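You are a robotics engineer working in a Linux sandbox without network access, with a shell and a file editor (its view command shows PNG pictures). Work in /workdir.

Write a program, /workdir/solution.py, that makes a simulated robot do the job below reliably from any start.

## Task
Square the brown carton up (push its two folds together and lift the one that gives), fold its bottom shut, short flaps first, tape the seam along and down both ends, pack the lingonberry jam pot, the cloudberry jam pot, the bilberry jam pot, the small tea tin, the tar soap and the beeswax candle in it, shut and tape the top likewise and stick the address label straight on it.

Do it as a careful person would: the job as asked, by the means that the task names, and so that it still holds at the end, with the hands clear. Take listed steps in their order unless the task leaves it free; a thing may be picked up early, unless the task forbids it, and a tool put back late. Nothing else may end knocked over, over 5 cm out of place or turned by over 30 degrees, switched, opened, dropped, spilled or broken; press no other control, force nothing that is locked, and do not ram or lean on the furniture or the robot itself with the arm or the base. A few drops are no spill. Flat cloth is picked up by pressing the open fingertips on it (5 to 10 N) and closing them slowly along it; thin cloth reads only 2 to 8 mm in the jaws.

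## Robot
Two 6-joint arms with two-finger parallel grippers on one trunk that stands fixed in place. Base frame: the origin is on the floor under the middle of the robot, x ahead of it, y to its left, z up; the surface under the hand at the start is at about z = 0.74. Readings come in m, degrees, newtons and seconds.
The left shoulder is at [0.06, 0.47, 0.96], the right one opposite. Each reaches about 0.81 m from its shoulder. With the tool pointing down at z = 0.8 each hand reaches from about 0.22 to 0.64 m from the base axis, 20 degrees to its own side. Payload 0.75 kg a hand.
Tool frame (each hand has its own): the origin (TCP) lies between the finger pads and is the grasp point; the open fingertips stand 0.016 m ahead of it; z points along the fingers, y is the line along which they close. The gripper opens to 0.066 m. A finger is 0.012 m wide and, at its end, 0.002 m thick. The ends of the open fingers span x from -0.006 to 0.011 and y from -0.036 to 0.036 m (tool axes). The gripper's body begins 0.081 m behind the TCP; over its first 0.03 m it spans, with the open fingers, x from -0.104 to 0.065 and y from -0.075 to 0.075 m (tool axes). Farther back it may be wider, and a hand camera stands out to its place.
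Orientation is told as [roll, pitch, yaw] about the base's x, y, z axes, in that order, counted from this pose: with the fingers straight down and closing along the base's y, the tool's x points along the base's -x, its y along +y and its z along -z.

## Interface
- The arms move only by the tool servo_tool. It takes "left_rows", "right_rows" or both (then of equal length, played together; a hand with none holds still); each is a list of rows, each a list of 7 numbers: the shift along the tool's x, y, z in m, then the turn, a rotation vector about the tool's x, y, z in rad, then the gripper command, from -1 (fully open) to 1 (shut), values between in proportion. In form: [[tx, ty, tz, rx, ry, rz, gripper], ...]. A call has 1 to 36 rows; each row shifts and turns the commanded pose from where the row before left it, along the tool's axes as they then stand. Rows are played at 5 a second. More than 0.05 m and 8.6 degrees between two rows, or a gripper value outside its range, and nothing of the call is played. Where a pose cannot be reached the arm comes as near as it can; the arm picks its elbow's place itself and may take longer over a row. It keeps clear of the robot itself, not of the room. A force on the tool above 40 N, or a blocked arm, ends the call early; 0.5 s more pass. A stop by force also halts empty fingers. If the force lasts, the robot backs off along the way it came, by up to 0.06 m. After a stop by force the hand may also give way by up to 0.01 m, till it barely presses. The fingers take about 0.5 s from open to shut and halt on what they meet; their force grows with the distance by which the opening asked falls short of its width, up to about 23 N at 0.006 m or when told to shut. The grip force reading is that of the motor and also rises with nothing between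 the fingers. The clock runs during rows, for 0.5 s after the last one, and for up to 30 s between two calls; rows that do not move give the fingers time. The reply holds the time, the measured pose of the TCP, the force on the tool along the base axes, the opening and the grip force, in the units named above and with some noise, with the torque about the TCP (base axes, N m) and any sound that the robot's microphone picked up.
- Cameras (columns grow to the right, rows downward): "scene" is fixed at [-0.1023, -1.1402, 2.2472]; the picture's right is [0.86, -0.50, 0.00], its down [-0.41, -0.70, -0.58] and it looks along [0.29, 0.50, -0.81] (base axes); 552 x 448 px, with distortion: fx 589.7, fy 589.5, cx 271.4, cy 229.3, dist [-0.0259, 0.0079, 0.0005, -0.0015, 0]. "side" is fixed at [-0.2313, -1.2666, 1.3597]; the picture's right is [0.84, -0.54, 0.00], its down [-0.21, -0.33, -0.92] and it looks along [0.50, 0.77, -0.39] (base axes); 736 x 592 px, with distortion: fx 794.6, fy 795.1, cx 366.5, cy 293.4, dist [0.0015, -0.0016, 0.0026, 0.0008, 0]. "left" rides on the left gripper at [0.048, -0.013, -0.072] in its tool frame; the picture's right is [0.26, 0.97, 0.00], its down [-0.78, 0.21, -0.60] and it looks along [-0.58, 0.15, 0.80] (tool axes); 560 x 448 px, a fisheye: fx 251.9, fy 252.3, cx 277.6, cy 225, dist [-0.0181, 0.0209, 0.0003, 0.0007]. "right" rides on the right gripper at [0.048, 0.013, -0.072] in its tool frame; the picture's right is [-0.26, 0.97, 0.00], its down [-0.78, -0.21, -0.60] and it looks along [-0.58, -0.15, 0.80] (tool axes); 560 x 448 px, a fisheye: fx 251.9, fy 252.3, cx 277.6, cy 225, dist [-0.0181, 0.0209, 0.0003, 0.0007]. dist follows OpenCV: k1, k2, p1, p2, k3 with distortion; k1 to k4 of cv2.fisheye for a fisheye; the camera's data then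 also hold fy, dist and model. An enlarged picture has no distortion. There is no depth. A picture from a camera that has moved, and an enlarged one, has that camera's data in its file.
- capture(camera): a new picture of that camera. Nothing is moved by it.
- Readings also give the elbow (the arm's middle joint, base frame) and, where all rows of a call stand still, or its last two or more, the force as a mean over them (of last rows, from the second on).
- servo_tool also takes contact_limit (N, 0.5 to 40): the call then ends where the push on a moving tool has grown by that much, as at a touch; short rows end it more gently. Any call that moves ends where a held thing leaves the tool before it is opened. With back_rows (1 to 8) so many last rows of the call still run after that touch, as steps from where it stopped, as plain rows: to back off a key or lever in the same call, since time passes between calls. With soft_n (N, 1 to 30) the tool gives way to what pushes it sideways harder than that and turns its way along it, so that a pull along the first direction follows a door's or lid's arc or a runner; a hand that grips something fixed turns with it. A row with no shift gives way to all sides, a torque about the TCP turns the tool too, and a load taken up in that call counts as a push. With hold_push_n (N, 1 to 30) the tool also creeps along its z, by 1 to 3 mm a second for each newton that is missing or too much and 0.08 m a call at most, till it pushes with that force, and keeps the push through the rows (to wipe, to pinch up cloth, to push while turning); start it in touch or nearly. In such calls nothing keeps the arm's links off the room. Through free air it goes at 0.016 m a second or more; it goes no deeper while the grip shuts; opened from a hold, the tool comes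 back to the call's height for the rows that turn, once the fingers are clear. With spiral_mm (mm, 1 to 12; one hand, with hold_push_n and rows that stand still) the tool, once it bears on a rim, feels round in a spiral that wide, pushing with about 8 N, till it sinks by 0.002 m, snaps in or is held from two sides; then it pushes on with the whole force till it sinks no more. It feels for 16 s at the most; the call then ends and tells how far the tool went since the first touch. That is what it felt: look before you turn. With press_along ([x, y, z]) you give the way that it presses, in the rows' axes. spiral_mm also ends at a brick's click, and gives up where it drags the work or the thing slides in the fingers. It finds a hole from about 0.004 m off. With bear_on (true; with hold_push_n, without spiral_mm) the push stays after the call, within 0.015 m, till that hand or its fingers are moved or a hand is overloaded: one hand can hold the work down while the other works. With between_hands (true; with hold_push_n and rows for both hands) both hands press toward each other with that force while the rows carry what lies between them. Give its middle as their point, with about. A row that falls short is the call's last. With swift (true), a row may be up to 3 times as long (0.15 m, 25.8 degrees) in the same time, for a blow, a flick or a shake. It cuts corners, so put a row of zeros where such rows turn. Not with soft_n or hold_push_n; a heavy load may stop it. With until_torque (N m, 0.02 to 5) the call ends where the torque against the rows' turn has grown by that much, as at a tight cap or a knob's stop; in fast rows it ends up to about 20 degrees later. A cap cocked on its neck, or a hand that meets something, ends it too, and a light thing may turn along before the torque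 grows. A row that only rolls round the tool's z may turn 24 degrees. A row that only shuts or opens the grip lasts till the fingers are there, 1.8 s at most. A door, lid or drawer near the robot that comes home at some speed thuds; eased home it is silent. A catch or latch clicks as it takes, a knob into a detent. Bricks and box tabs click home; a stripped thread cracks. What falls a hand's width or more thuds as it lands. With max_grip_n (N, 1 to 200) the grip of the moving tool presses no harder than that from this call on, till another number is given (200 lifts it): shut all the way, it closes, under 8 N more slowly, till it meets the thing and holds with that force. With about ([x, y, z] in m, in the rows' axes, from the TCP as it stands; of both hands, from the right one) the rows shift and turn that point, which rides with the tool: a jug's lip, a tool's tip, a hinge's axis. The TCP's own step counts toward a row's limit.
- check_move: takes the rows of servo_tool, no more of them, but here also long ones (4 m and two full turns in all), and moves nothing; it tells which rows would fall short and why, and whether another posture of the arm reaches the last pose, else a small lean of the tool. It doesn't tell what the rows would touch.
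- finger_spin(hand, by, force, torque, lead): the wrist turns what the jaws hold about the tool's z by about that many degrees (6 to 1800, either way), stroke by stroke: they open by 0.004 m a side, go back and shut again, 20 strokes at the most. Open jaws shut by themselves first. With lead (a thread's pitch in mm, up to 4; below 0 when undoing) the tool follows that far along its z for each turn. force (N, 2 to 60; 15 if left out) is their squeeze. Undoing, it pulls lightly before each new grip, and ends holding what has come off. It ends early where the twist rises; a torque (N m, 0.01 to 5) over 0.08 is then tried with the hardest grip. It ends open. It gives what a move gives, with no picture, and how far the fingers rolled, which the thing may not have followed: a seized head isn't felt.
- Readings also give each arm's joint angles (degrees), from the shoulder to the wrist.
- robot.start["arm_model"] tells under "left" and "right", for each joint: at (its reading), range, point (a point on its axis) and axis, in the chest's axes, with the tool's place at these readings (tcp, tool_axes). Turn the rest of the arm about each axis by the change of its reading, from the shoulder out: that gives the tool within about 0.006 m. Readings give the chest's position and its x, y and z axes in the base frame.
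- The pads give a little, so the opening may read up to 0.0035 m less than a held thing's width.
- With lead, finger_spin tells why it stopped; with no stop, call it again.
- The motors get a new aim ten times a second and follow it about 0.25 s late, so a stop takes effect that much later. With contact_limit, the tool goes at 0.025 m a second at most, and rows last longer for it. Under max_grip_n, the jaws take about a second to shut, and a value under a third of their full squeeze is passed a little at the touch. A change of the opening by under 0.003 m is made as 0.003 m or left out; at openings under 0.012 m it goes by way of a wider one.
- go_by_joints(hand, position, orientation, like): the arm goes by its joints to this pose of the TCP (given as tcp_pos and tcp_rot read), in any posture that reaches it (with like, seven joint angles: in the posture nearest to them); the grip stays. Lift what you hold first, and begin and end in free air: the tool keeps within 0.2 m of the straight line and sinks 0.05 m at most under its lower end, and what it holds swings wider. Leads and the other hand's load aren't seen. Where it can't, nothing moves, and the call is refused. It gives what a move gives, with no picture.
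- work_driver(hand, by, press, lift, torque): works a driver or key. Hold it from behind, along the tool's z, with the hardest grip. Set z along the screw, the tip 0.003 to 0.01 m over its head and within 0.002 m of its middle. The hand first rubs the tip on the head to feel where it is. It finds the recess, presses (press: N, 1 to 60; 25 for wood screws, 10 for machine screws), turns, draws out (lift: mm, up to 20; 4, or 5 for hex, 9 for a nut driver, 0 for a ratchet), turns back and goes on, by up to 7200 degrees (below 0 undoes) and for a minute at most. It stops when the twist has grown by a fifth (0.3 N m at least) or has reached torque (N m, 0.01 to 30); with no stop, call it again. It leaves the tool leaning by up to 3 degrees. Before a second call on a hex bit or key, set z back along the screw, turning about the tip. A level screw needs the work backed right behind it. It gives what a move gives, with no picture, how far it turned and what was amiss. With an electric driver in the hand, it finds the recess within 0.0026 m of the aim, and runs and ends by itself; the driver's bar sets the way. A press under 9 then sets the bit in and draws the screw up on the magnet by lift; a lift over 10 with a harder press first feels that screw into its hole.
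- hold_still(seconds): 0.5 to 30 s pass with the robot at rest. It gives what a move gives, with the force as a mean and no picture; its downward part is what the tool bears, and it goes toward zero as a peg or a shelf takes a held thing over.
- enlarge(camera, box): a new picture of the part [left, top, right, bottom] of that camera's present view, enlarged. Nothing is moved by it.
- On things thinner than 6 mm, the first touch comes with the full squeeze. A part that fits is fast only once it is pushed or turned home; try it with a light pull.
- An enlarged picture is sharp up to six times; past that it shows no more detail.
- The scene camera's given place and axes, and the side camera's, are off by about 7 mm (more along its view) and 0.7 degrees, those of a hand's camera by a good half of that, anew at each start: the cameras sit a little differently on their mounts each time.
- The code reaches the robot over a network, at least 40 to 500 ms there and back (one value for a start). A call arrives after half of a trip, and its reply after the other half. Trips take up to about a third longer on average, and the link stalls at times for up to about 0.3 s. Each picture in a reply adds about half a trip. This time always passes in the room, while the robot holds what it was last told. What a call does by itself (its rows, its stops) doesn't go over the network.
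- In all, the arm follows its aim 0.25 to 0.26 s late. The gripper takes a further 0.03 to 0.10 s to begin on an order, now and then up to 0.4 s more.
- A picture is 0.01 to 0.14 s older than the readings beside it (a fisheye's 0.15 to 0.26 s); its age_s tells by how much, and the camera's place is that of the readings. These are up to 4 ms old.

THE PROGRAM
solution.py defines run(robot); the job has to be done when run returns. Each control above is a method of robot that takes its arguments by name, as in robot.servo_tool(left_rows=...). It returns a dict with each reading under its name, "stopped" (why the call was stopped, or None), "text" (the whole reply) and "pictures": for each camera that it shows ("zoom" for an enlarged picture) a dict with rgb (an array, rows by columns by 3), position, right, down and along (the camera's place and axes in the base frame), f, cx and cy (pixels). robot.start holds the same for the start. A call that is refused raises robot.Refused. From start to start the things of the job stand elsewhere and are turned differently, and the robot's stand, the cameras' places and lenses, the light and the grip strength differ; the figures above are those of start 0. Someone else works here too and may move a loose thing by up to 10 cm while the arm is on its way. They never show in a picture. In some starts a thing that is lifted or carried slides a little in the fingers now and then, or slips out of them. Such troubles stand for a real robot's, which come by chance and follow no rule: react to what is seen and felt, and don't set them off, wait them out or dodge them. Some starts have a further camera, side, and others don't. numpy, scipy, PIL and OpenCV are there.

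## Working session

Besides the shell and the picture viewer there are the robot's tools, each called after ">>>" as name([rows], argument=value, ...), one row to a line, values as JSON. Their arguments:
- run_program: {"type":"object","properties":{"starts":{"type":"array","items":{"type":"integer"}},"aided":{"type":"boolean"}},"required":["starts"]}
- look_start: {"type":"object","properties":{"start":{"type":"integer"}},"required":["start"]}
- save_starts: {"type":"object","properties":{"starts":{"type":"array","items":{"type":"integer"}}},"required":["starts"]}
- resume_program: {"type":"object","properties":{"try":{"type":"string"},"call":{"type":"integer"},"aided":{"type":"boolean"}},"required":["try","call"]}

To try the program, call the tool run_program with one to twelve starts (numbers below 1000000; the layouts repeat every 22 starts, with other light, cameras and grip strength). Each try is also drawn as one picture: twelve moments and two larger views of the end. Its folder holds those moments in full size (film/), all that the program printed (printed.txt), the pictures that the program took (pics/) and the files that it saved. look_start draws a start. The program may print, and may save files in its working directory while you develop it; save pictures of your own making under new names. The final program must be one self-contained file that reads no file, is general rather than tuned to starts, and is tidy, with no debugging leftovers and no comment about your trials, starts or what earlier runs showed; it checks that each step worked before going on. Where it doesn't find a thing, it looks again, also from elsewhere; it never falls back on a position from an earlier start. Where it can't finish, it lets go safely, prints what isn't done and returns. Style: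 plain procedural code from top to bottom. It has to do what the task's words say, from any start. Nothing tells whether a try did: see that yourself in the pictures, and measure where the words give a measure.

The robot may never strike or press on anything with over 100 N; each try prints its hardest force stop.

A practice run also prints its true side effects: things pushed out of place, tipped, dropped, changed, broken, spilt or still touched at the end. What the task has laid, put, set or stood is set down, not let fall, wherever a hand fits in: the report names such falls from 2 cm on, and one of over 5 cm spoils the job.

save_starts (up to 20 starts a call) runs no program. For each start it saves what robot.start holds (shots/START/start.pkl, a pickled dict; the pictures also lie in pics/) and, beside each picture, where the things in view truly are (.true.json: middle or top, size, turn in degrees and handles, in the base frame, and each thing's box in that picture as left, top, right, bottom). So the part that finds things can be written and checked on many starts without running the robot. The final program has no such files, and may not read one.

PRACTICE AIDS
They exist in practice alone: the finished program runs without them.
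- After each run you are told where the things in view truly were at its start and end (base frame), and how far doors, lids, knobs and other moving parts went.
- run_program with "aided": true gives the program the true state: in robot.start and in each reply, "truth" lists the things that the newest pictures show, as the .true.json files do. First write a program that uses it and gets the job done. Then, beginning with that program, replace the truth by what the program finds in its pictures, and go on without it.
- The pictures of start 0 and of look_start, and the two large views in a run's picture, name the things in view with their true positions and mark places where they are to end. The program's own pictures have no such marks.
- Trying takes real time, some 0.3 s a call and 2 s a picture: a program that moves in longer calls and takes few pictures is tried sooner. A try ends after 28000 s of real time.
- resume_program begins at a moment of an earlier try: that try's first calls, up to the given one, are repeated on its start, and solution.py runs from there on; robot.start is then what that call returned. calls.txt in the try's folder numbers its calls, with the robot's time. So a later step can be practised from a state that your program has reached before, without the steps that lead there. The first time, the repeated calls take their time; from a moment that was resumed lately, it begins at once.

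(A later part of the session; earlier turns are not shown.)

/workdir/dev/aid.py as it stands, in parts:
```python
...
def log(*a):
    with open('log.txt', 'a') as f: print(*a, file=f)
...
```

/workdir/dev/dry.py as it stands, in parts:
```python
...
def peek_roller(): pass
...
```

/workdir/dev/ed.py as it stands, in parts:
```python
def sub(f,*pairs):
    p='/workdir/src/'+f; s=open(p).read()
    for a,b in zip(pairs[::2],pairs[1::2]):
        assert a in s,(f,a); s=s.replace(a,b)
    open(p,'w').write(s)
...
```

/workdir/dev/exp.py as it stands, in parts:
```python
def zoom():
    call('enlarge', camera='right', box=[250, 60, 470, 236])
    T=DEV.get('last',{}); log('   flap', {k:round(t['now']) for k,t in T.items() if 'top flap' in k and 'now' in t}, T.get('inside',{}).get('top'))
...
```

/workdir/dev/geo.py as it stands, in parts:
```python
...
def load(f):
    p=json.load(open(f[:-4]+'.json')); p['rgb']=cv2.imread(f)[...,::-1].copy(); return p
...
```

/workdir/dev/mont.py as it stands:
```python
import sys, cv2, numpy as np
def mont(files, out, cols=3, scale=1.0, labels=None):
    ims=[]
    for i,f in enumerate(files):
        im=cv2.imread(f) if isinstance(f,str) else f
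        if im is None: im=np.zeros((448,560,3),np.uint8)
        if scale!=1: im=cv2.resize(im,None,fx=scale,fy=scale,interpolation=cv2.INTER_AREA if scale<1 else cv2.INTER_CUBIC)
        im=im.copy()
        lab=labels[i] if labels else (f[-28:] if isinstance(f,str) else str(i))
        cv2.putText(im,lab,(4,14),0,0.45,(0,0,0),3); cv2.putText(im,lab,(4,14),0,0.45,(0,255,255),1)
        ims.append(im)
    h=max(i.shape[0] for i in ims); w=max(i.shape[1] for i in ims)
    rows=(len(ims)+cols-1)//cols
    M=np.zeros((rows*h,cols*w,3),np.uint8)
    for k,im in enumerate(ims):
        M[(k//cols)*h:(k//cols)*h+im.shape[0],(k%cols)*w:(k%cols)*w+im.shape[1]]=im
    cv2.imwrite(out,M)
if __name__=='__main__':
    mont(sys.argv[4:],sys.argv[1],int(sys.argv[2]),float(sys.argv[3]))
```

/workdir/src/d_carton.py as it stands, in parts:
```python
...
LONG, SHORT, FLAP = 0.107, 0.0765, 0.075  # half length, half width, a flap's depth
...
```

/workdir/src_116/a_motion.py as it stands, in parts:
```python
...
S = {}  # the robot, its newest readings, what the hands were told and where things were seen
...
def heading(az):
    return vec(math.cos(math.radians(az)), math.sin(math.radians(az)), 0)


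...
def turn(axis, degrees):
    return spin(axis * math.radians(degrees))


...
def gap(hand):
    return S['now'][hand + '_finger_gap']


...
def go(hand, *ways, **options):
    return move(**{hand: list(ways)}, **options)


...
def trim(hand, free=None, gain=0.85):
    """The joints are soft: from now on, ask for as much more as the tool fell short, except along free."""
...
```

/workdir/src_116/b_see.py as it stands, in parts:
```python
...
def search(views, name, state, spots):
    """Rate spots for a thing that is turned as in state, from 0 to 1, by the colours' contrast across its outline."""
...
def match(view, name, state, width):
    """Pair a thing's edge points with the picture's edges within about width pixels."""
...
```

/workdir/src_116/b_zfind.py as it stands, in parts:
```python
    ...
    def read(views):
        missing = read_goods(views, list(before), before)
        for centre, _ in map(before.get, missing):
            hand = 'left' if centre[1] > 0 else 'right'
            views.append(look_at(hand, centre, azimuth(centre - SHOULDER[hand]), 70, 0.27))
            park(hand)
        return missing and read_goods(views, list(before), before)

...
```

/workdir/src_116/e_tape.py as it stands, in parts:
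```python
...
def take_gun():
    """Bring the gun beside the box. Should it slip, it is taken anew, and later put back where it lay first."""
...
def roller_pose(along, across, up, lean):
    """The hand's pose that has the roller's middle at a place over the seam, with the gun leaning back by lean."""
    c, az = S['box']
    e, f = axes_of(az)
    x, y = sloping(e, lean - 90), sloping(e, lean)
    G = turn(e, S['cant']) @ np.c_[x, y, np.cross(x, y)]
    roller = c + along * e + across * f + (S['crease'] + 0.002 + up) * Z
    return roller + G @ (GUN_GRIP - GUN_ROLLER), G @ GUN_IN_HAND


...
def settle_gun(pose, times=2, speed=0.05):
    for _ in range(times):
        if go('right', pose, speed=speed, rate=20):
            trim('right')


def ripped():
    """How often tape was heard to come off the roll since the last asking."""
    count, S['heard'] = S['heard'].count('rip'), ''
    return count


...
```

View /tmp/m.png

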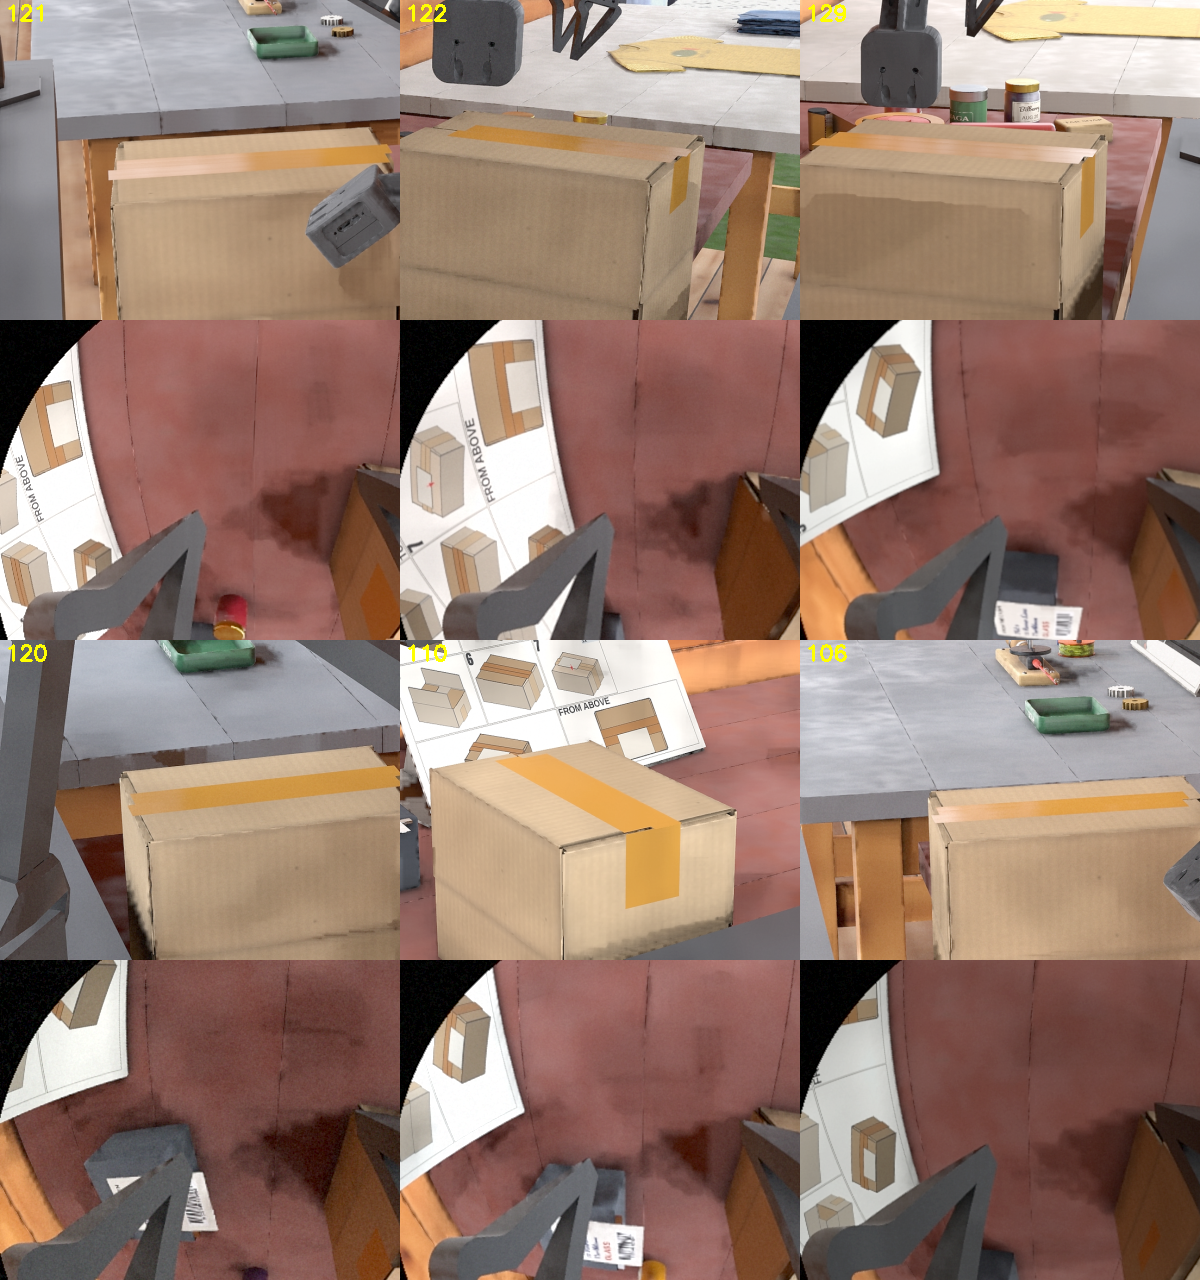

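```bash
cd /workdir; python3 - <<'EOF'
import cv2,numpy as np,glob
a=cv2.imread('runs/117_start0/side.png'); b=cv2.imread('runs/117_start0/scene.png')
z=sorted(glob.glob('runs/118_start110/pics/*zoom.png'))[-1]; c=cv2.imread(z); print(c.shape)
R=lambda im,x,y,w,h: cv2.resize(im[y:y+h,x:x+w],(int(w*560/h),560),interpolation=cv2.INTER_CUBIC)
cv2.imwrite('/tmp/m.png',np.hstack([R(a,270,180,110,115),R(c,0,50,140,160),R(a,385,220,125,115)]))
EOF
```

```text
(589, 736, 3)
```

View /tmp/m.png

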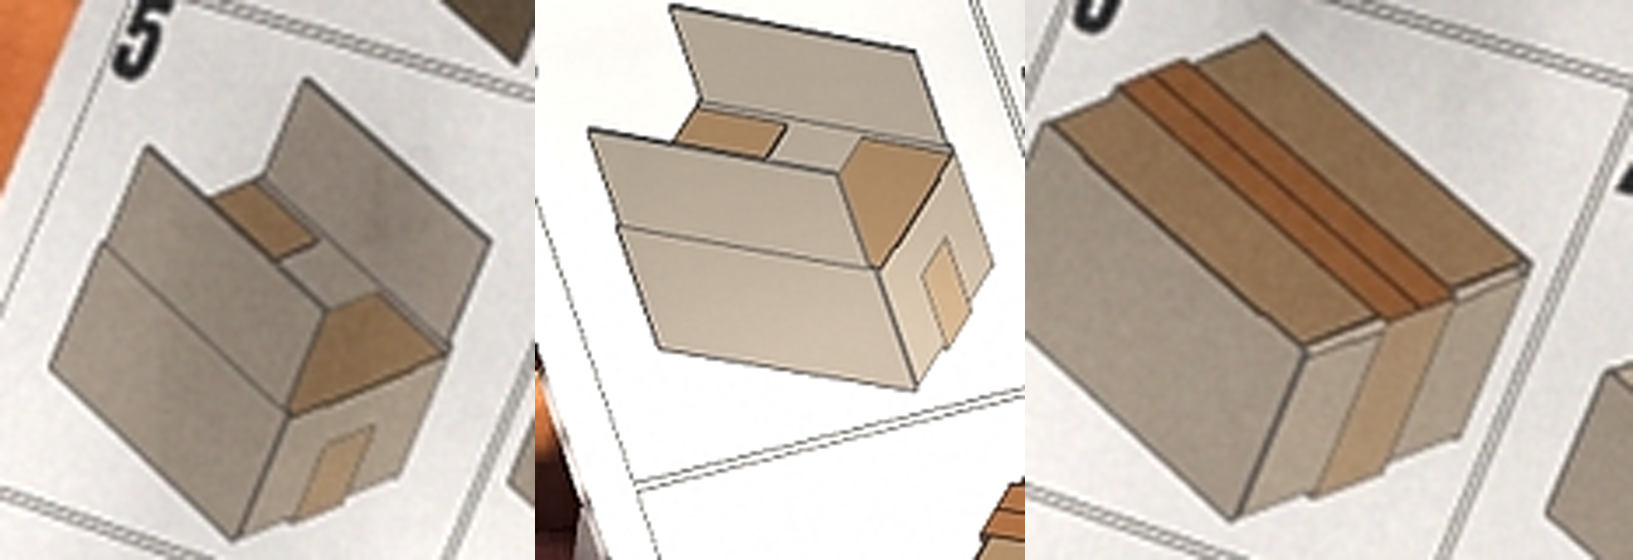

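```bash
cd /workdir; grep -n -i -B1 -A8 "gun" src/b_see.py | sed -n 1,50p | cut -c1-200; grep -n "top place\|box place" src/*.py | cut -c1-220; for d in runs/116_start* runs/115_start*; do awk '/==== *shut_top/{n=1} /==== *stick_label/{n=0} n' $d/log.txt | grep 'ERR find_box' | tail -1 | sed 's/.* at //; s/cpu.*//' ; done | tr '\n' ' '; ls runs/118_start110/pics | grep zoom.png | tail -14 | tr '\n' ' '; python3 dev/mont.py /tmp/m.png 3 0.7 $(ls runs/118_start110/pics/*zoom.png | sed -n '2p;3p' ) $(ls runs/118_start110/pics/*zoom.png | tail -5 | head -1) $(ls runs/118_start120/pics/*zoom.png | sed -n '2p;3p' ) $(ls runs/118_start120/pics/*zoom.png | tail -9 | head -1)
```

```text
157-        return [('carton', face) for face in carton_faces(c + (S['crease'] - 0.048) * Z, e, f, state[3], flaps)]
158:    if name == 'gun':
159-        roll = c + 0.036 * e + 0.008 * f + 0.005 * Z
160-        reds = [arc(roll + 0.047 * Z, 0.036, 0, 342, 20), *cuboid_faces(c - 0.088 * e - 0.018 * f + 0.013 * Z, az, 0.063, 0.01, 0.027)]
161-        return [('orange', face) for face in can_faces(roll, 0.0555, 0.047, eye)] + [('red', face) for face in reds]
162-    if name in ('label', 'stuck'):
163-        return [('white', cuboid_faces(c, az, LABEL_END + 0.0018, 0.0395, LABEL_HEIGHT if name == 'label' else LOW)[0])]
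164-    if name == 'sheet':
165-        return [('white', c + 0.003 * Z + np.outer((1, -1, -1, 1), 0.21 * f) + np.outer((0, 0, 1, 1), 0.297 * sloping(e, 60)))]
166-    if name == SOAP:
src/c_goods.py:262:    (O, az), (P, pop_az), (W, box_az) = S['carton'], S['pop place'], S['box place']
src/c_goods.py:408:    S['box place'] = (vec(x, -0.115 + 0.5 * max(x - 0.38, 0 if roomy else -0.04), TABLE), -5.0)
src/c_goods.py:415:    S['top place'] = (c, -5.0)
src/d_carton.py:289:        lift_tube(*S['box place'])
src/d_carton.py:472:    bring_box(*S['box place'])
src/z_run.py:18:    S['box place'] = S['top place']
[ 0.347 -0.117] -6  [ 0.371 -0.108] -6  [ 0.38  -0.109] -8  [ 0.401 -0.1  ] -6  [ 0.385 -0.111] -8  [ 0.383 -0.11 ] -6  [ 0.378 -0.109] -7  [ 0.392 -0.099] -8  [ 0.373 -0.109] -6  [ 0.398 -0.097] -6  [ 0.379 -0.107] -5  [ 0.366 -0.11 ] -6  [ 0.397 -0.097] -6  [ 0.382 -0.11 ] -8  [ 0.379 -0.111] -7  [ 0.382 -0.109] -6  [ 0.351 -0.119] -7  [ 0.403 -0.096] -6  [ 0.381 -0.108] -6  [ 0.379 -0.111] -8  [ 0.379 -0.106] -6  423_zoom.png 430_zoom.png 432_zoom.png 447_zoom.png 452_zoom.png 454_zoom.png 478_zoom.png 483_zoom.png 493_zoom.png 502_zoom.png 508_zoom.png 515_zoom.png 531_zoom.png 532_zoom.png 
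```

View /tmp/m.png

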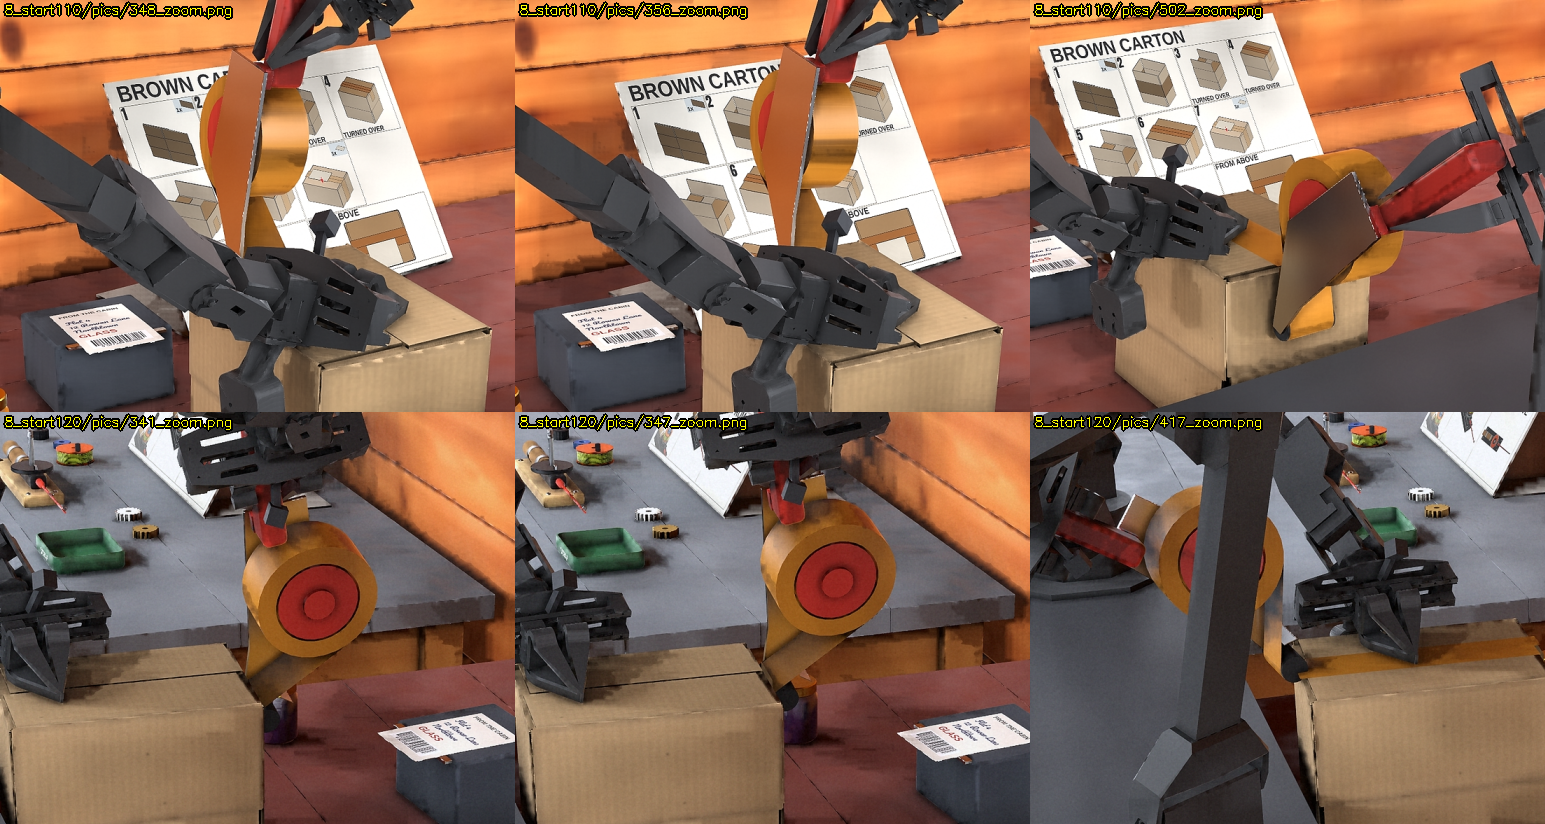

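```bash
cd /workdir; ls runs/118_start110/state_*; awk '/==== *x_tape/{n++} n==1' runs/118_start110/log.txt | head -22 | cut -c1-170; cat > /tmp/e.py <<'EOF'
exec(open('/workdir/dev/ed.py').read())
sub('e_tape.py',"G = turn(e, S['cant']) @ np.c_","G = turn(Z, S.get('skew', 0)) @ turn(e, S['cant']) @ np.c_")
EOF
python3 /tmp/e.py; cat >> dev/exp.py <<'EOF'
def x_far(*variants, left=0.008):
    height, f = S['crease'], heading(S['box'][1] + 90); e=heading(S['box'][1])
    take_gun()
    go('right', roller_pose(LONG + 0.02, -0.04, 0.07, 16))
    settle_gun(roller_pose(LONG + 0.036, 0.008, 0.04, 14), times=1, speed=0.1)
    last=None
    for skew,lean in variants:
        S['skew']=skew
        for up in (-0.03,-0.012,-0.05):
            if up==last: continue
            settle_gun(roller_pose(LONG + 0.036, left, up, lean)); ripped(); got=None
            for along in np.arange(LONG+0.019,LONG-0.027,-0.005):
                go('right', roller_pose(along, left, up, lean), speed=0.03)
                if ripped(): got=along; last=up; break
                trim('right', free=e, gain=0.6)
            log('VAR',skew,lean,up,got and round(got*1000)); peek_roller()
EOF
n=$(ls runs/118_start110/state_* | sed 's/.*state_//; s/.pk//' | sort -n | tail -2 | head -1); PEEK=roller python3 dev/mk.py 'x_far((-10,8),(0,8),(-10,2),(0,2),(-5,8),(-15,8),(8,8),(-10,14))' 118_start110 $n
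```

```text
runs/118_start110/state_111.pk
runs/118_start110/state_217.pk
runs/118_start110/state_231.pk
runs/118_start110/state_280.pk
runs/118_start110/state_29.pk
runs/118_start110/state_494.pk
====  x_tape 280 t564 09:59:42
MODE 0
[281] t570 T take_gun:1954 r p [ 0.452 -0.773  0.914] e [-4  2 -7] [1 1 0] b [0 0 0] F [-8  7  0] gap 66 j [-39  31  72   6  77 116]
   gun [ 0.496 -0.736 25.242] 0.82
  ERR still_there gun ? cpu 0
[283] t573 take_gun:1958 r p [ 0.452 -0.772  0.808] e [-2  2 -3] [0 1 0] b [0 0 0] F [ 0 -1  3] gap 66 j [-39  39  80   6  61 114]
[284] t574 take_gun:1960 r p [ 0.455 -0.774  0.76 ] e [ 1  0 -1] [0 0 0] b [ 2 -2  2] F [2 0 3] gap 66 j [-39  44  81   7  55 113]
[285] t577 take_gun:1961 r p [ 0.454 -0.774  0.758] e [ 0  1 -3] [0 0 0] b [ 2 -2  2] F [-2  3  2] gap 22 j [-39  44  81   7  55 113]
[286] t579 take_gun:1962 r p [ 0.449 -0.77   0.835] e [ -5   5 -26] [2 2 0] b [ 2 -2  2] F [  2  -1 -10] gap 22 j [-39  37  78   6  67 115]
[287] t582 take_gun:1963 r p [ 0.455 -0.774  0.976] e [  1   0 -25] [2 2 0] b [ 2 -2  2] F [ 3 -3 -9] gap 22 j [-39  31  61   6  91 117]
[289] t592 swing_gun:1988 r p [ 0.387 -0.348  1.183] e [  8  -6 -14] [-1  3 -1] b [ 2 -2  2] F [ 4  0 -6] gap 22 j [ -7  -9  91  53  95 -92]
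   handle 0.2818578801111552
[291] t595 x_tape:2748 r p [ 0.431 -0.186  1.174] e [  3  -3 -11] [-1  2  0] b [ 2 -2  2] F [-9 -5 -9] gap 22 j [ 20   1  81  46  72 -80]
[292] t596 settle_gun:2022 r p [ 0.455 -0.139  1.144] e [  3  -4 -12] [-2  2  0] b [ 2 -2  2] F [-9 -6 -8] gap 22 j [ 25   9  76  45  67 -77]
[293] t598 settle_gun:2022 r p [ 0.473 -0.135  1.106] e [-1  1  2] [ 0 -1  0] b [ 0  2 12] F [-1  0  0] gap 22 j [ 24  14  77  49  66 -80]
[294] t599 settle_gun:2022 r p [ 0.474 -0.136  1.104] e [1 0 0] [0 0 0] b [ 0  1 11] F [ 0  0 -2] gap 22 j [ 23  15  77  50  67 -81]
  @295 bb=90 K=93 fb=90 lb=90 rb=90 R=87 [0.326, -0.045, 0.864] 179.0 90
   ROLLER true [147.   4.  -9.] lean 9 tilt 99 yaw 1 read [145.   9. -12.] box [ 0.321 -0.122  0.74 ] -1.0
[296] t601 press_on_wall:2042 r p [ 0.467 -0.135  1.09 ] e [  5   1 -15] [-1  2  0] b [-1  0 11] F [14  6 -2] gap 22 j [ 24  14  80  50  66 -81]
[297] t603 press_on_wall:2042 r p [ 0.462 -0.136  1.099] e [ 6 -1 -5] [0 1 0] b [-1  0 20] F [14  6 -2] gap 22 j [ 24  13  80  50  66 -81]
[298] t604 press_on_wall:2042 r p [ 0.458 -0.135  1.103] e [ 7  1 -2] [0 0 0] b [-1  0 23] F [15  6 -1] gap 22 j [ 24  12  80  50  66 -81]
[299] t605 press_on_wall:2042 r p [ 0.453 -0.135  1.104] e [7 0 0] [0 0 0] b [-1  0 24] F [15  7 -2] gap 22 j [ 24  11  82  50  65 -81]
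/workdir/runs/118_start110 280 280
```

>>> resume_program(try="118_start110", call=280, aided=true)

```text
start 110: the program ran to its end; ended at 973 s after 324 calls; force stops 0; side effects: parcel back bottom is still touched; parcel gun is still touched; parcel front bottom is still touched; picture: runs/119_start110/film.png
truly, at the start (base frame, m): brown carton middle [0.508, -0.404, 0.742], turned -84.0 degrees; lingonberry jam pot middle [0.489, -0.037, 0.771], turned 61.0 degrees; brown carton inside top [0.466, -0.408, 0.818], turned -84.0 degrees; cloudberry jam pot middle [0.441, 0.077, 0.771], turned 95.0 degrees; bilberry jam pot middle [0.554, -0.177, 0.771], turned 4.0 degrees; small tea tin middle [0.429, -0.203, 0.774], turned 118.0 degrees; tar soap middle [0.326, 0.108, 0.753], turned 143.0 degrees; beeswax candle middle [0.387, -0.046, 0.769], turned 60.0 degrees; address label middle [0.599, -0.046, 0.815], turned -94.0 degrees; brown carton left bottom flap middle [0.423, -0.383, 0.748], turned to 0.0 degrees (shut 90.0, open 0.0); brown carton front bottom flap middle [0.422, -0.413, 0.742], turned to 0.0 degrees (shut 90.0, open 0.0); brown carton left wall middle [0.505, -0.374, 0.748], turned to 2.0 degrees (shut 90.0, open 0.0); brown carton back bottom flap middle [0.437, -0.562, 0.751], turned to 0.0 degrees (shut 90.0, open 0.0); brown carton right bottom flap middle [0.444, -0.592, 0.744], turned to -0.0 degrees (shut 90.0, open 0.0); brown carton back wall middle [0.523, -0.553, 0.751], turned to 178.0 degrees (shut 90.0, open 0.0); brown carton left top flap middle [0.587, -0.366, 0.748], turned to 0.0 degrees (shut 90.0, open 0.0)
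truly, at the end (base frame, m): brown carton middle [0.322, -0.046, 0.866], turned 179.0 degrees; lingonberry jam pot middle [0.352, -0.918, 0.771], turned 46.0 degrees; brown carton inside top [0.319, -0.123, 0.908], turned 179.0 degrees; cloudberry jam pot middle [0.535, 0.105, 0.771], turned 110.0 degrees; bilberry jam pot middle [0.319, -0.709, 0.771], turned 19.0 degrees; small tea tin middle [0.303, -0.847, 0.774], turned 177.0 degrees; tar soap middle [0.463, -0.884, 0.753], turned 33.0 degrees; beeswax candle middle [0.305, -0.623, 0.769], turned 66.0 degrees; address label middle [0.599, -0.046, 0.815], turned -94.0 degrees; brown carton right bottom flap middle [0.247, -0.123, 0.908], turned to 90.0 degrees (shut 90.0, open 0.0); brown carton back bottom flap middle [0.312, -0.161, 0.913], turned to 90.3 degrees (shut 90.0, open 0.0); brown carton right wall middle [0.21, -0.12, 0.863], turned to 87.4 degrees (shut 90.0, open 0.0); brown carton front bottom flap middle [0.32, -0.084, 0.914], turned to 89.9 degrees (shut 90.0, open 0.0); red tape gun middle [0.435, -0.152, 1.018], turned 8.0 degrees; brown carton back wall middle [0.312, -0.199, 0.865], turned to 92.6 degrees (shut 90.0, open 0.0); brown carton left bottom flap middle [0.385, -0.123, 0.912], turned to 90.0 degrees (shut 90.0, open 0.0)
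truly, parts that move: brown carton left bottom flap turns from 90 (shut) to 0 (open) degrees: 0 at the start, 0 to 107.1 on the way, 90 at the end; brown carton front bottom flap turns from 90 (shut) to 0 (open) degrees: 0 at the start, -2.1 to 90.3 on the way, 89.9 at the end; brown carton left wall turns from 90 (shut) to 0 (open) degrees: 2 at the start, 2 to 135 on the way, 87.4 at the end; brown carton back bottom flap turns from 90 (shut) to 0 (open) degrees: 0 at the start, -5.6 to 90.3 on the way, 90.3 at the end; brown carton right bottom flap turns from 90 (shut) to 0 (open) degrees: -0 at the start, -0 to 111 on the way, 90 at the end; brown carton back wall turns from 90 (shut) to 0 (open) degrees: 178 at the start, 45 to 178 on the way, 92.6 at the end; brown carton left top flap turns from 90 (shut) to 0 (open) degrees: 0 at the start, 0 to 0 on the way, 0 at the end; brown carton back top flap turns from 90 (shut) to 0 (open) degrees: 0 at the start, -2.9 to 1.8 on the way, 1.8 at the end
```

```bash
cd /workdir; cat > dev/tv.sh <<'EOF'
awk '/==== *(x_|tape_seam)/{n=1} /==== *(turn_over|stick_label)/{n=0} n==1' $1/log.txt | grep -E '^====|^VAR|^MODE|^wall|ROLLER|SLIDE.*(rip|snap)|END|top found|^cut|GAVE|stopped|snap|rror' | sed -E 's/ box .*//; s/ +/ /g; s/\. / /g; s/\.\]/]/g; s/\[ /[/g; s/ROLLER true/T/; s/heard: //; s/lean //; s/tilt //; s/yaw //; s/ read / /' | cut -c1-60 | tr '\n' '|' | sed 's/|====/\n====/g'; echo
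EOF
bash dev/tv.sh $(ls -d runs/119*) | sed 's/|VAR/\nVAR/g'
```

```text
==== x_far((-10,8),(0,8),(-10,2),(0,2),(-5,8),(-15,8),(8,8),
VAR -10 8 -0.03 None| T [120 -6 -27] 16 97 -5 [95 8 -29]
VAR -10 8 -0.012 None| T [119 -10 -10] 15 96 -3 [97 6 -12]
VAR -10 8 -0.05 None| T [121 -10 -48] 16 96 -4 [96 6 -50]
VAR 0 8 -0.03 None| T [122 -8 -29] 15 96 5 [97 5 -30]
VAR 0 8 -0.012 None| T [122 -8 -9] 14 96 5 [98 5 -10]
VAR 0 8 -0.05 None| T [122 -10 -48] 14 96 5 [99 3 -48]
VAR -10 2 -0.03 None| T [120 -14 -30] 10 96 -3 [98 4 -29]
VAR -10 2 -0.012 None| T [120 -14 -12] 10 96 -5 [99 4 -11]
VAR -10 2 -0.05 None| T [119 -17 -52] 10 96 -3 [99 3 -50]
VAR 0 2 -0.03 None| T [121 -10 -31] 9 96 6 [97 4 -29]
VAR 0 2 -0.012 None| T [121 -11 -12] 9 96 6 [98 5 -11]
VAR 0 2 -0.05 None| T [122 -11 -51] 9 96 6 [98 5 -49]
VAR -5 8 -0.03 None| T [119 -11 -29] 15 96 -0 [98 3 -29]
VAR -5 8 -0.012 None| T [120 -13 -11] 16 95 2 [97 3 -12]
VAR -5 8 -0.05 None| T [121 -11 -48] 15 96 1 [99 4 -49]
VAR -15 8 -0.03 None| T [120 -18 -29] 16 95 -8 [100 3 -29]
VAR -15 8 -0.012 None| T [119 -16 -10] 16 95 -8 [99 3 -10]
VAR -15 8 -0.05 None| T [122 -16 -48] 17 96 -8 [101 3 -48]
VAR 8 8 -0.03 None| T [125 -7 -27] 14 95 14 [97 5 -28]
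VAR 8 8 -0.012 None| T [123 -11 -10] 14 94 17 [95 6 -10]
VAR 8 8 -0.05 None| T [126 -8 -47] 13 95 15 [100 5 -47]
VAR -10 14 -0.03 None| T [120 -16 -27] 22 94 -2 [96 4 -28]
VAR -10 14 -0.012 None| T [120 -16 -8] 22 94 -2 [99 4 -9]
VAR -10 14 -0.05 None| T [122 -15 -46] 21 95 -4 [102 3 -46]
==== end 604 t973 10:37:52|
```

```bash
cd /workdir; cat > /tmp/a.py <<'EOF'
import glob,re,os,pickle
for r in ('114','115','116'):
  for d in sorted(glob.glob(f'/workdir/runs/{r}_start*')):
    t=open(d+'/log.txt').read(); o=[]
    for seg in re.split(r'==== *',t):
        if not seg.startswith('tape_seam'): continue
        L=seg.split('\n'); s=''
        for i,l in enumerate(L):
            m=re.match(r'wall (-?1) (\w+) (\d+)',l)
            if m:
                a=re.search(r'\[ *(-?\d+)\. +(-?\d+)\. +(-?\d+)\.\]',L[i-1])
                if m[2]=='False': s+='x'
                else:
                    sw=':2052' in L[i-2] or len(set(re.findall(r'press_on_wall:(\d+)','\n'.join(L[i-12:i]))))>1
                    s+=f"{a[1]}{'s' if sw else ''}{'('+m[3]+')' if m[1]=='1' and m[3]!='8' else ''} "
        o.append(s.ljust(20))
    g=[]
    for f in glob.glob(d+'/state_*.pk'):
        n=pickle.load(open(f,'rb'))[0].get('now',{}); g.append(n.get('right_gripper_force',0))
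    print(os.path.basename(d).replace('_start',':'),'|'.join(o),max(g))
EOF
python3 /tmp/a.py; grep -o 'right_gripper_force[^,]*\|gripper_force: [0-9.]*' runs/118_start110/calls.txt | head -3; sed -n '290,292p' runs/118_start110/calls.txt | cut -c1-300
```

```text
114:104 x86s -107s          |134 -94              0.1
114:105 97s -116s           |109 -124             0.2
114:106 x82s -105           |116 -95              0.2
114:107 115 -115            |111 -105             0.2
114:108 118 -106s           |x92s -121            0.1
114:109 104 -99s             0.1
114:110 86 -102             |98 -109              0.1
114:111 113 -101s           |101s -107s           0.2
114:112 113 -104s           |x110 -118            0.1
114:113  0.1
115:106 x77s -101s          |106 -103             0.1
115:109 103 -110s           |112 -122             0.1
115:110 x83s -104s          |100 -107             0.1
115:113 104 -115            |108 -109             0.1
115:114 x96s -107s          |x92s -120            0.2
115:115 112 -109s            0.1
115:116 102 -106s           |101 -128             0.2
115:117 101 -114            |111 -119             0.2
115:118 102 -103s           |101 -104             0.2
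115:119 x108 -106s          |x116 -114            0.1
116:115 106 -112            |100 -113             0.2
116:120 114 -111s           |111 -106             0.1
116:121 99 -103s            |113 -115             0.2
116:122 91 -105s            |109 -107             0.2
116:123 115 -104s           |118 -111             0.2
116:124 113 -102s           |112 -114             0.2
116:125 110 -105s           |109 -107s            0.1
116:126 95s -107s           |95s -111             0.2
116:127 98 -106s            |99 -106              0.1
116:128 x82s -96s           |109 -100             0.2
116:129 x100 -114           |x92s -114            0.2
116:130 99s -108            |100 -108             0.1
290 592.3 s capture
291 594.6 s servo_tool
292 596.3 s servo_tool
```

```bash
cd /workdir; grep -n max_grip src/*.py | cut -c1-160; cat >> dev/exp.py <<'EOF'
def x_far2(*variants, left=0.016):
    height, f = S['crease'], heading(S['box'][1] + 90); e=heading(S['box'][1])
    take_gun()
    go('right', roller_pose(LONG + 0.02, -0.04, 0.07, 16))
    settle_gun(roller_pose(LONG + 0.036, 0.008, 0.04, 14), times=1, speed=0.1)
    last=None; lean=8
    for kind,v in variants:
        for up in (-0.05,-0.012):
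            if up==last: up=-0.03
            settle_gun(roller_pose(LONG + 0.036, left, up, lean)); ripped(); got=None
            for along in (LONG+0.026,LONG+0.021,LONG+0.016):
                go('right', roller_pose(along, left, up, lean), speed=0.03); trim('right', free=e, gain=0.6)
            if kind=='tap':
                go('right', roller_pose(LONG-0.02, left, up, lean), speed=v); got=ripped()
            for k in range(1,{'tap':0,'rot':12,'push':13}[kind]):
                go('right', roller_pose(LONG+0.004, left, up, lean-1.5*k) if kind=='rot' else roller_pose(LONG+0.004-0.005*k, left, up, lean), speed=0.03, rate=10)
                if ripped(): got=k; break
                trim('right', free=e, gain=0.6)
            if got: last=up
            log('VAR',kind,v,up,got,gap('right'),S['now']['right_gripper_force']); peek_roller()
EOF
PEEK=roller python3 dev/mk.py 'x_far2(("tap",0.1),("tap",0.2),("rot",0),("tap",0.2),("push",0),("tap",0.2))' 118_start110 280
```

```text
/workdir/runs/118_start110 280 280
```

>>> resume_program(try="118_start110", call=280, aided=true)

```text
start 110: the program ran to its end; ended at 774 s after 149 calls; force stops 0; side effects: parcel back bottom is still touched; parcel gun is still touched; parcel front bottom is still touched; picture: runs/120_start110/film.png
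truly, at the start (base frame, m): brown carton middle [0.508, -0.404, 0.742], turned -84.0 degrees; lingonberry jam pot middle [0.489, -0.037, 0.771], turned 61.0 degrees; brown carton inside top [0.466, -0.408, 0.818], turned -84.0 degrees; cloudberry jam pot middle [0.441, 0.077, 0.771], turned 95.0 degrees; bilberry jam pot middle [0.554, -0.177, 0.771], turned 4.0 degrees; small tea tin middle [0.429, -0.203, 0.774], turned 118.0 degrees; tar soap middle [0.326, 0.108, 0.753], turned 143.0 degrees; beeswax candle middle [0.387, -0.046, 0.769], turned 60.0 degrees; address label middle [0.599, -0.046, 0.815], turned -94.0 degrees; brown carton left bottom flap middle [0.423, -0.383, 0.748], turned to 0.0 degrees (shut 90.0, open 0.0); brown carton front bottom flap middle [0.422, -0.413, 0.742], turned to 0.0 degrees (shut 90.0, open 0.0); brown carton left wall middle [0.505, -0.374, 0.748], turned to 2.0 degrees (shut 90.0, open 0.0); brown carton back bottom flap middle [0.437, -0.562, 0.751], turned to 0.0 degrees (shut 90.0, open 0.0); brown carton right bottom flap middle [0.444, -0.592, 0.744], turned to -0.0 degrees (shut 90.0, open 0.0); brown carton back wall middle [0.523, -0.553, 0.751], turned to 178.0 degrees (shut 90.0, open 0.0); brown carton left top flap middle [0.587, -0.366, 0.748], turned to 0.0 degrees (shut 90.0, open 0.0)
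truly, at the end (base frame, m): brown carton middle [0.321, -0.045, 0.865], turned 180.0 degrees; lingonberry jam pot middle [0.352, -0.918, 0.771], turned 46.0 degrees; brown carton inside top [0.32, -0.121, 0.907], turned 180.0 degrees; cloudberry jam pot middle [0.535, 0.105, 0.771], turned 110.0 degrees; bilberry jam pot middle [0.319, -0.709, 0.771], turned 19.0 degrees; small tea tin middle [0.303, -0.847, 0.774], turned 177.0 degrees; tar soap middle [0.463, -0.884, 0.753], turned 33.0 degrees; beeswax candle middle [0.305, -0.623, 0.769], turned 66.0 degrees; address label middle [0.599, -0.046, 0.815], turned -94.0 degrees; brown carton right bottom flap middle [0.248, -0.122, 0.908], turned to 90.0 degrees (shut 90.0, open 0.0); brown carton back bottom flap middle [0.313, -0.16, 0.913], turned to 90.3 degrees (shut 90.0, open 0.0); brown carton right wall middle [0.21, -0.12, 0.863], turned to 87.4 degrees (shut 90.0, open 0.0); brown carton front bottom flap middle [0.32, -0.083, 0.914], turned to 89.7 degrees (shut 90.0, open 0.0); red tape gun middle [0.454, -0.141, 1.053], turned 21.0 degrees; brown carton back wall middle [0.313, -0.198, 0.865], turned to 92.6 degrees (shut 90.0, open 0.0); brown carton left bottom flap middle [0.385, -0.12, 0.911], turned to 90.0 degrees (shut 90.0, open 0.0)
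truly, parts that move: brown carton left bottom flap turns from 90 (shut) to 0 (open) degrees: 0 at the start, 0 to 90 on the way, 90 at the end; brown carton front bottom flap turns from 90 (shut) to 0 (open) degrees: 0 at the start, 0 to 90.3 on the way, 89.7 at the end; brown carton left wall turns from 90 (shut) to 0 (open) degrees: 2 at the start, 2 to 2 on the way, 2 at the end; brown carton back bottom flap turns from 90 (shut) to 0 (open) degrees: 0 at the start, 0 to 90.3 on the way, 90.3 at the end; brown carton right bottom flap turns from 90 (shut) to 0 (open) degrees: -0 at the start, -0 to 90 on the way, 90 at the end; brown carton back wall turns from 90 (shut) to 0 (open) degrees: 178 at the start, 92.5 to 178 on the way, 92.6 at the end; brown carton left top flap turns from 90 (shut) to 0 (open) degrees: 0 at the start, 0 to 0 on the way, 0 at the end; brown carton right wall turns from 90 (shut) to 0 (open) degrees: 87.4 at the start, 87.4 to 87.5 on the way, 87.4 at the end
```

```bash
cd /workdir; bash dev/tv.sh $(ls -d runs/120*) | sed 's/|VAR/\nVAR/g'
```

```text
==== x_far2(("tap",0.1),("tap",0.2),("rot",0),("tap",0.2),("
VAR tap 0.1 -0.05 0 0.0219 22.0| T [123 -3 -46] 13 96 5 [108 8 -48]
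VAR tap 0.1 -0.012 0 0.0219 21.6| T [122 1 -6] 13 97 4 [105 11 -8]
VAR tap 0.2 -0.05 0 0.0219 21.9| T [123 -1 -45] 14 96 5 [106 12 -46]
VAR tap 0.2 -0.012 1 0.0219 22.0| T [121 -2 -9] 13 96 6 [104 11 -10]|[336] !! ['snap']
VAR rot 0 -0.05 None 0.0219 21.4| T [123 3 -52] -6 98 2 [111 16 -51]
VAR rot 0 -0.03 None 0.0219 22.2| T [122 2 -33] -6 98 3 [109 16 -31]
VAR tap 0.2 -0.05 0 0.0219 22.8| T [121 -1 -44] 14 97 3 [104 9 -46]
VAR tap 0.2 -0.03 0 0.0219 22.1| T [121 2 -25] 13 97 3 [106 12 -26]
VAR push 0 -0.05 None 0.0235 21.9| T [123 1 -45] 18 95 5 [78 14 -46]
VAR push 0 -0.03 8 0.0223 21.9| T [121 -11 -31] 15 92 8 [88 12 -30]|[416] !! ['snap']
VAR tap 0.2 -0.05 0 0.0219 21.6| T [122 -13 -48] 14 93 7 [100 13 -46]
VAR tap 0.2 -0.012 0 0.0219 22.4| T [122 -11 -10] 14 94 6 [101 13 -8]
==== end 429 t773 10:45:56|
```

```bash
cd /workdir; cat > /tmp/a.py <<'EOF'
import glob,re,os,pickle
for r in ('115','116'):
  for d in sorted(glob.glob(f'/workdir/runs/{r}_start*')):
    t=open(d+'/log.txt').read(); o=[]
    for seg in re.split(r'==== *',t):
        if not seg.startswith('tape_seam'): continue
        seg=seg.split('wall at')[0]; s=''
        for att in re.split(r'wall 1 \w+.*',seg)[:-1]:
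            E=re.findall(r'press_on_wall:(\d+) r p \[[^\]]*\] e \[ *(-?\d+) +(-?\d+) +(-?\d+)\]',att)
            first=E[0][0]; P=[int(e[1]) for e in E if e[0]==first]; W=[int(e[1]) for e in E if int(e[0])==int(first)+10]
            s+=' '.join(str(p-min(P)) for p in P[2:])+(' s '+' '.join(str(p-min(P)) for p in W) if W else '')+' ; '
        o.append(s)
    print(os.path.basename(d).replace('_start',':'),'| '.join(o))
EOF
python3 /tmp/a.py; grep -n -A12 'def hold_lid' src/d_carton.py; grep -n -B1 -A6 'def lid_pose' src/d_carton.py
```

```text
115:106 0 0 2 4 5 7 8 9 9 s 6 6 6 5 5 5 ; 1 0 1 0 1 3 7 10 11 12 13 14 15 s 11 11 11 10 ; | 0 0 1 4 7 10 11 11 ; 
115:109 0 0 1 3 5 8 8 10 11 ; | 2 1 1 3 6 9 12 ; 
115:110 1 1 2 4 6 7 8 9 10 s 8 7 7 7 6 7 ; 0 0 1 2 5 7 8 10 11 11 12 s 9 9 9 9 ; | 0 0 0 2 5 7 9 10 12 ; 
115:113 0 0 1 4 7 11 12 13 ; | 0 0 1 3 7 10 11 13 ; 
115:114 1 1 2 5 7 10 12 15 16 s 12 12 11 12 11 11 ; 0 0 3 5 8 11 15 17 17 18 s 16 15 ; | 1 0 2 5 8 11 12 12 13 s 10 10 10 9 10 10 ; 0 1 1 2 6 9 12 14 15 16 16 s 14 14 ; 
115:115 0 0 1 3 6 9 11 ; 
115:116 1 0 2 4 6 8 9 13 13 ; | 1 0 2 3 5 9 10 12 13 ; 
115:117 1 0 1 4 6 8 10 12 13 ; | 0 1 1 5 7 10 11 ; 
115:118 1 1 1 3 6 8 10 11 12 ; | 2 1 2 4 7 9 12 12 14 ; 
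115:119 0 1 0 3 4 7 8 10 12 13 s 9 9 8 8 7 7 ; 1 1 1 4 6 10 10 13 ; | 0 2 3 6 8 12 13 15 s 11 10 10 10 10 9 ; 1 0 2 4 8 10 13 ; 
116:115 0 1 0 3 7 9 11 12 ; | 1 0 0 2 6 8 10 12 11 ; 
116:120 0 1 1 3 7 9 12 ; | 0 1 2 5 9 10 12 ; 
116:121 1 1 2 4 5 7 9 9 11 ; | 2 2 3 5 8 11 13 ; 
116:122 1 0 0 0 2 4 7 9 10 11 11 ; | 1 0 1 2 5 8 11 13 ; 
116:123 2 1 2 5 8 10 12 ; | 0 3 5 7 10 12 ; 
116:124 1 0 2 5 8 10 14 ; | 0 1 1 2 6 7 10 ; 
116:125 1 1 3 6 9 10 11 ; | 0 0 2 4 7 10 13 14 ; 
116:126 1 2 3 6 8 10 13 13 13 s 10 9 ; | 1 0 0 2 4 7 10 10 10 12 s 11 ; 
116:127 0 0 1 4 6 9 10 11 11 ; | 1 2 1 3 6 9 10 11 12 ; 
116:128 1 0 1 3 5 6 7 8 8 9 s 6 6 5 5 5 5 ; 1 2 1 1 1 1 4 8 12 11 12 14 16 s 13 ; | 1 0 2 4 8 11 11 ; 
116:129 0 0 0 2 5 7 7 8 10 13 s 11 11 10 9 9 9 ; 0 1 1 0 1 2 3 6 9 13 ; | 2 1 2 2 4 7 9 11 12 15 s 13 13 13 13 12 12 ; 1 1 1 0 0 2 6 10 11 14 17 19 21 s 19 19 ; 
116:130 1 0 1 4 6 8 10 11 11 s 10 ; | 2 1 0 1 4 7 7 8 11 ; 
346:def hold_lid(height, along, over):
347-    go('left', lid_pose(height, along, over, -0.008), speed=0.05, rest=0)
348-    press_down('left', 16, 0 * Z, rest=7, bear_on=True)
349-
350-
351-def move_hold(height, along, over):
352-    let_up('left')
353-    go('left', lid_pose(height, along, over, 0.04), lid_pose(height, along, over, 0.012))
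354-    hold_lid(height, along, over)
355-
356-
357-def splay_flaps(names):
358-    """Bend flaps a little outward."""
338-
339:def lid_pose(height, along, over, lift):
340-    """The left fingertips press the shut flaps, over beyond the seam."""
341-    c, az = S['box']
342-    R = pointing(az - 80, np.interp(lift, [0, 0.04], [25, 21]), 180)
343-    return c + along * heading(az) + over * heading(az - 80) + (height + lift) * Z - R @ UNDER_TIP, R, SHUT
344-
345-
```

```bash
cd /workdir; grep -n "heard\|hold_lid\|move_hold" src/*.py | cut -c1-170; sed -n 76,82p dev/dry.py; grep -n "^import\|^from" src/*.py dev/aid.py dev/x.py | cut -c1-120; grep -n "shows_tape" src/*.py
```

```text
src/a_motion.py:162:    S['heard'] += ' '.join(line for line in reply['text'].split('\n') if line.startswith('heard'))
src/a_motion.py:320:    S.update(robot=robot, now=robot.start, heard='', aim={}, told={}, bias={}, grip={h: OPEN for h in HANDS},
src/d_carton.py:346:def hold_lid(height, along, over):
src/d_carton.py:351:def move_hold(height, along, over):
src/d_carton.py:354:    hold_lid(height, along, over)
src/d_carton.py:461:    hold_lid(height, -0.065, 0.02)
src/e_tape.py:110:    """How often tape was heard to come off the roll since the last asking."""
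src/e_tape.py:111:    count, S['heard'] = S['heard'].count('rip'), ''
src/e_tape.py:217:        log('cut low', 'snap' in S['heard'])
src/e_tape.py:219:        log('cut', 'snap' in S['heard'])
src/e_tape.py:220:        if 'snap' in S['heard']:
src/e_tape.py:249:    move_hold(height, -0.04, -0.052)
src/e_tape.py:254:    move_hold(height, -0.015, 0.005)
_gap=gap
def gap(h): return 0 if DEV['stage']=='stick_label' else _gap(h)
def ripped():
    names=[f.name for f in traceback.extract_stack()]; S['heard']='snap'
    if 'press_on_wall' in names: return abs(roller_place()[0])<LONG+0.004
    return 1
_sg=shift_good
src/a_motion.py:2:import math
src/a_motion.py:4:import cv2
src/a_motion.py:5:import numpy as np
src/a_motion.py:6:from scipy.linalg import block_diag
src/a_motion.py:7:from scipy.optimize import linear_sum_assignment
src/a_motion.py:8:from scipy.spatial.transform import Rotation
dev/aid.py:3:import pickle, json, time, sys, traceback
src/e_tape.py:226:def shows_tape(height):
src/e_tape.py:265:    if max(S['flaps']['left'], S['flaps']['right']) < 65 or not shows_tape(height):
src/f_flip.py:55:        if not shows_tape(HIGH):
```

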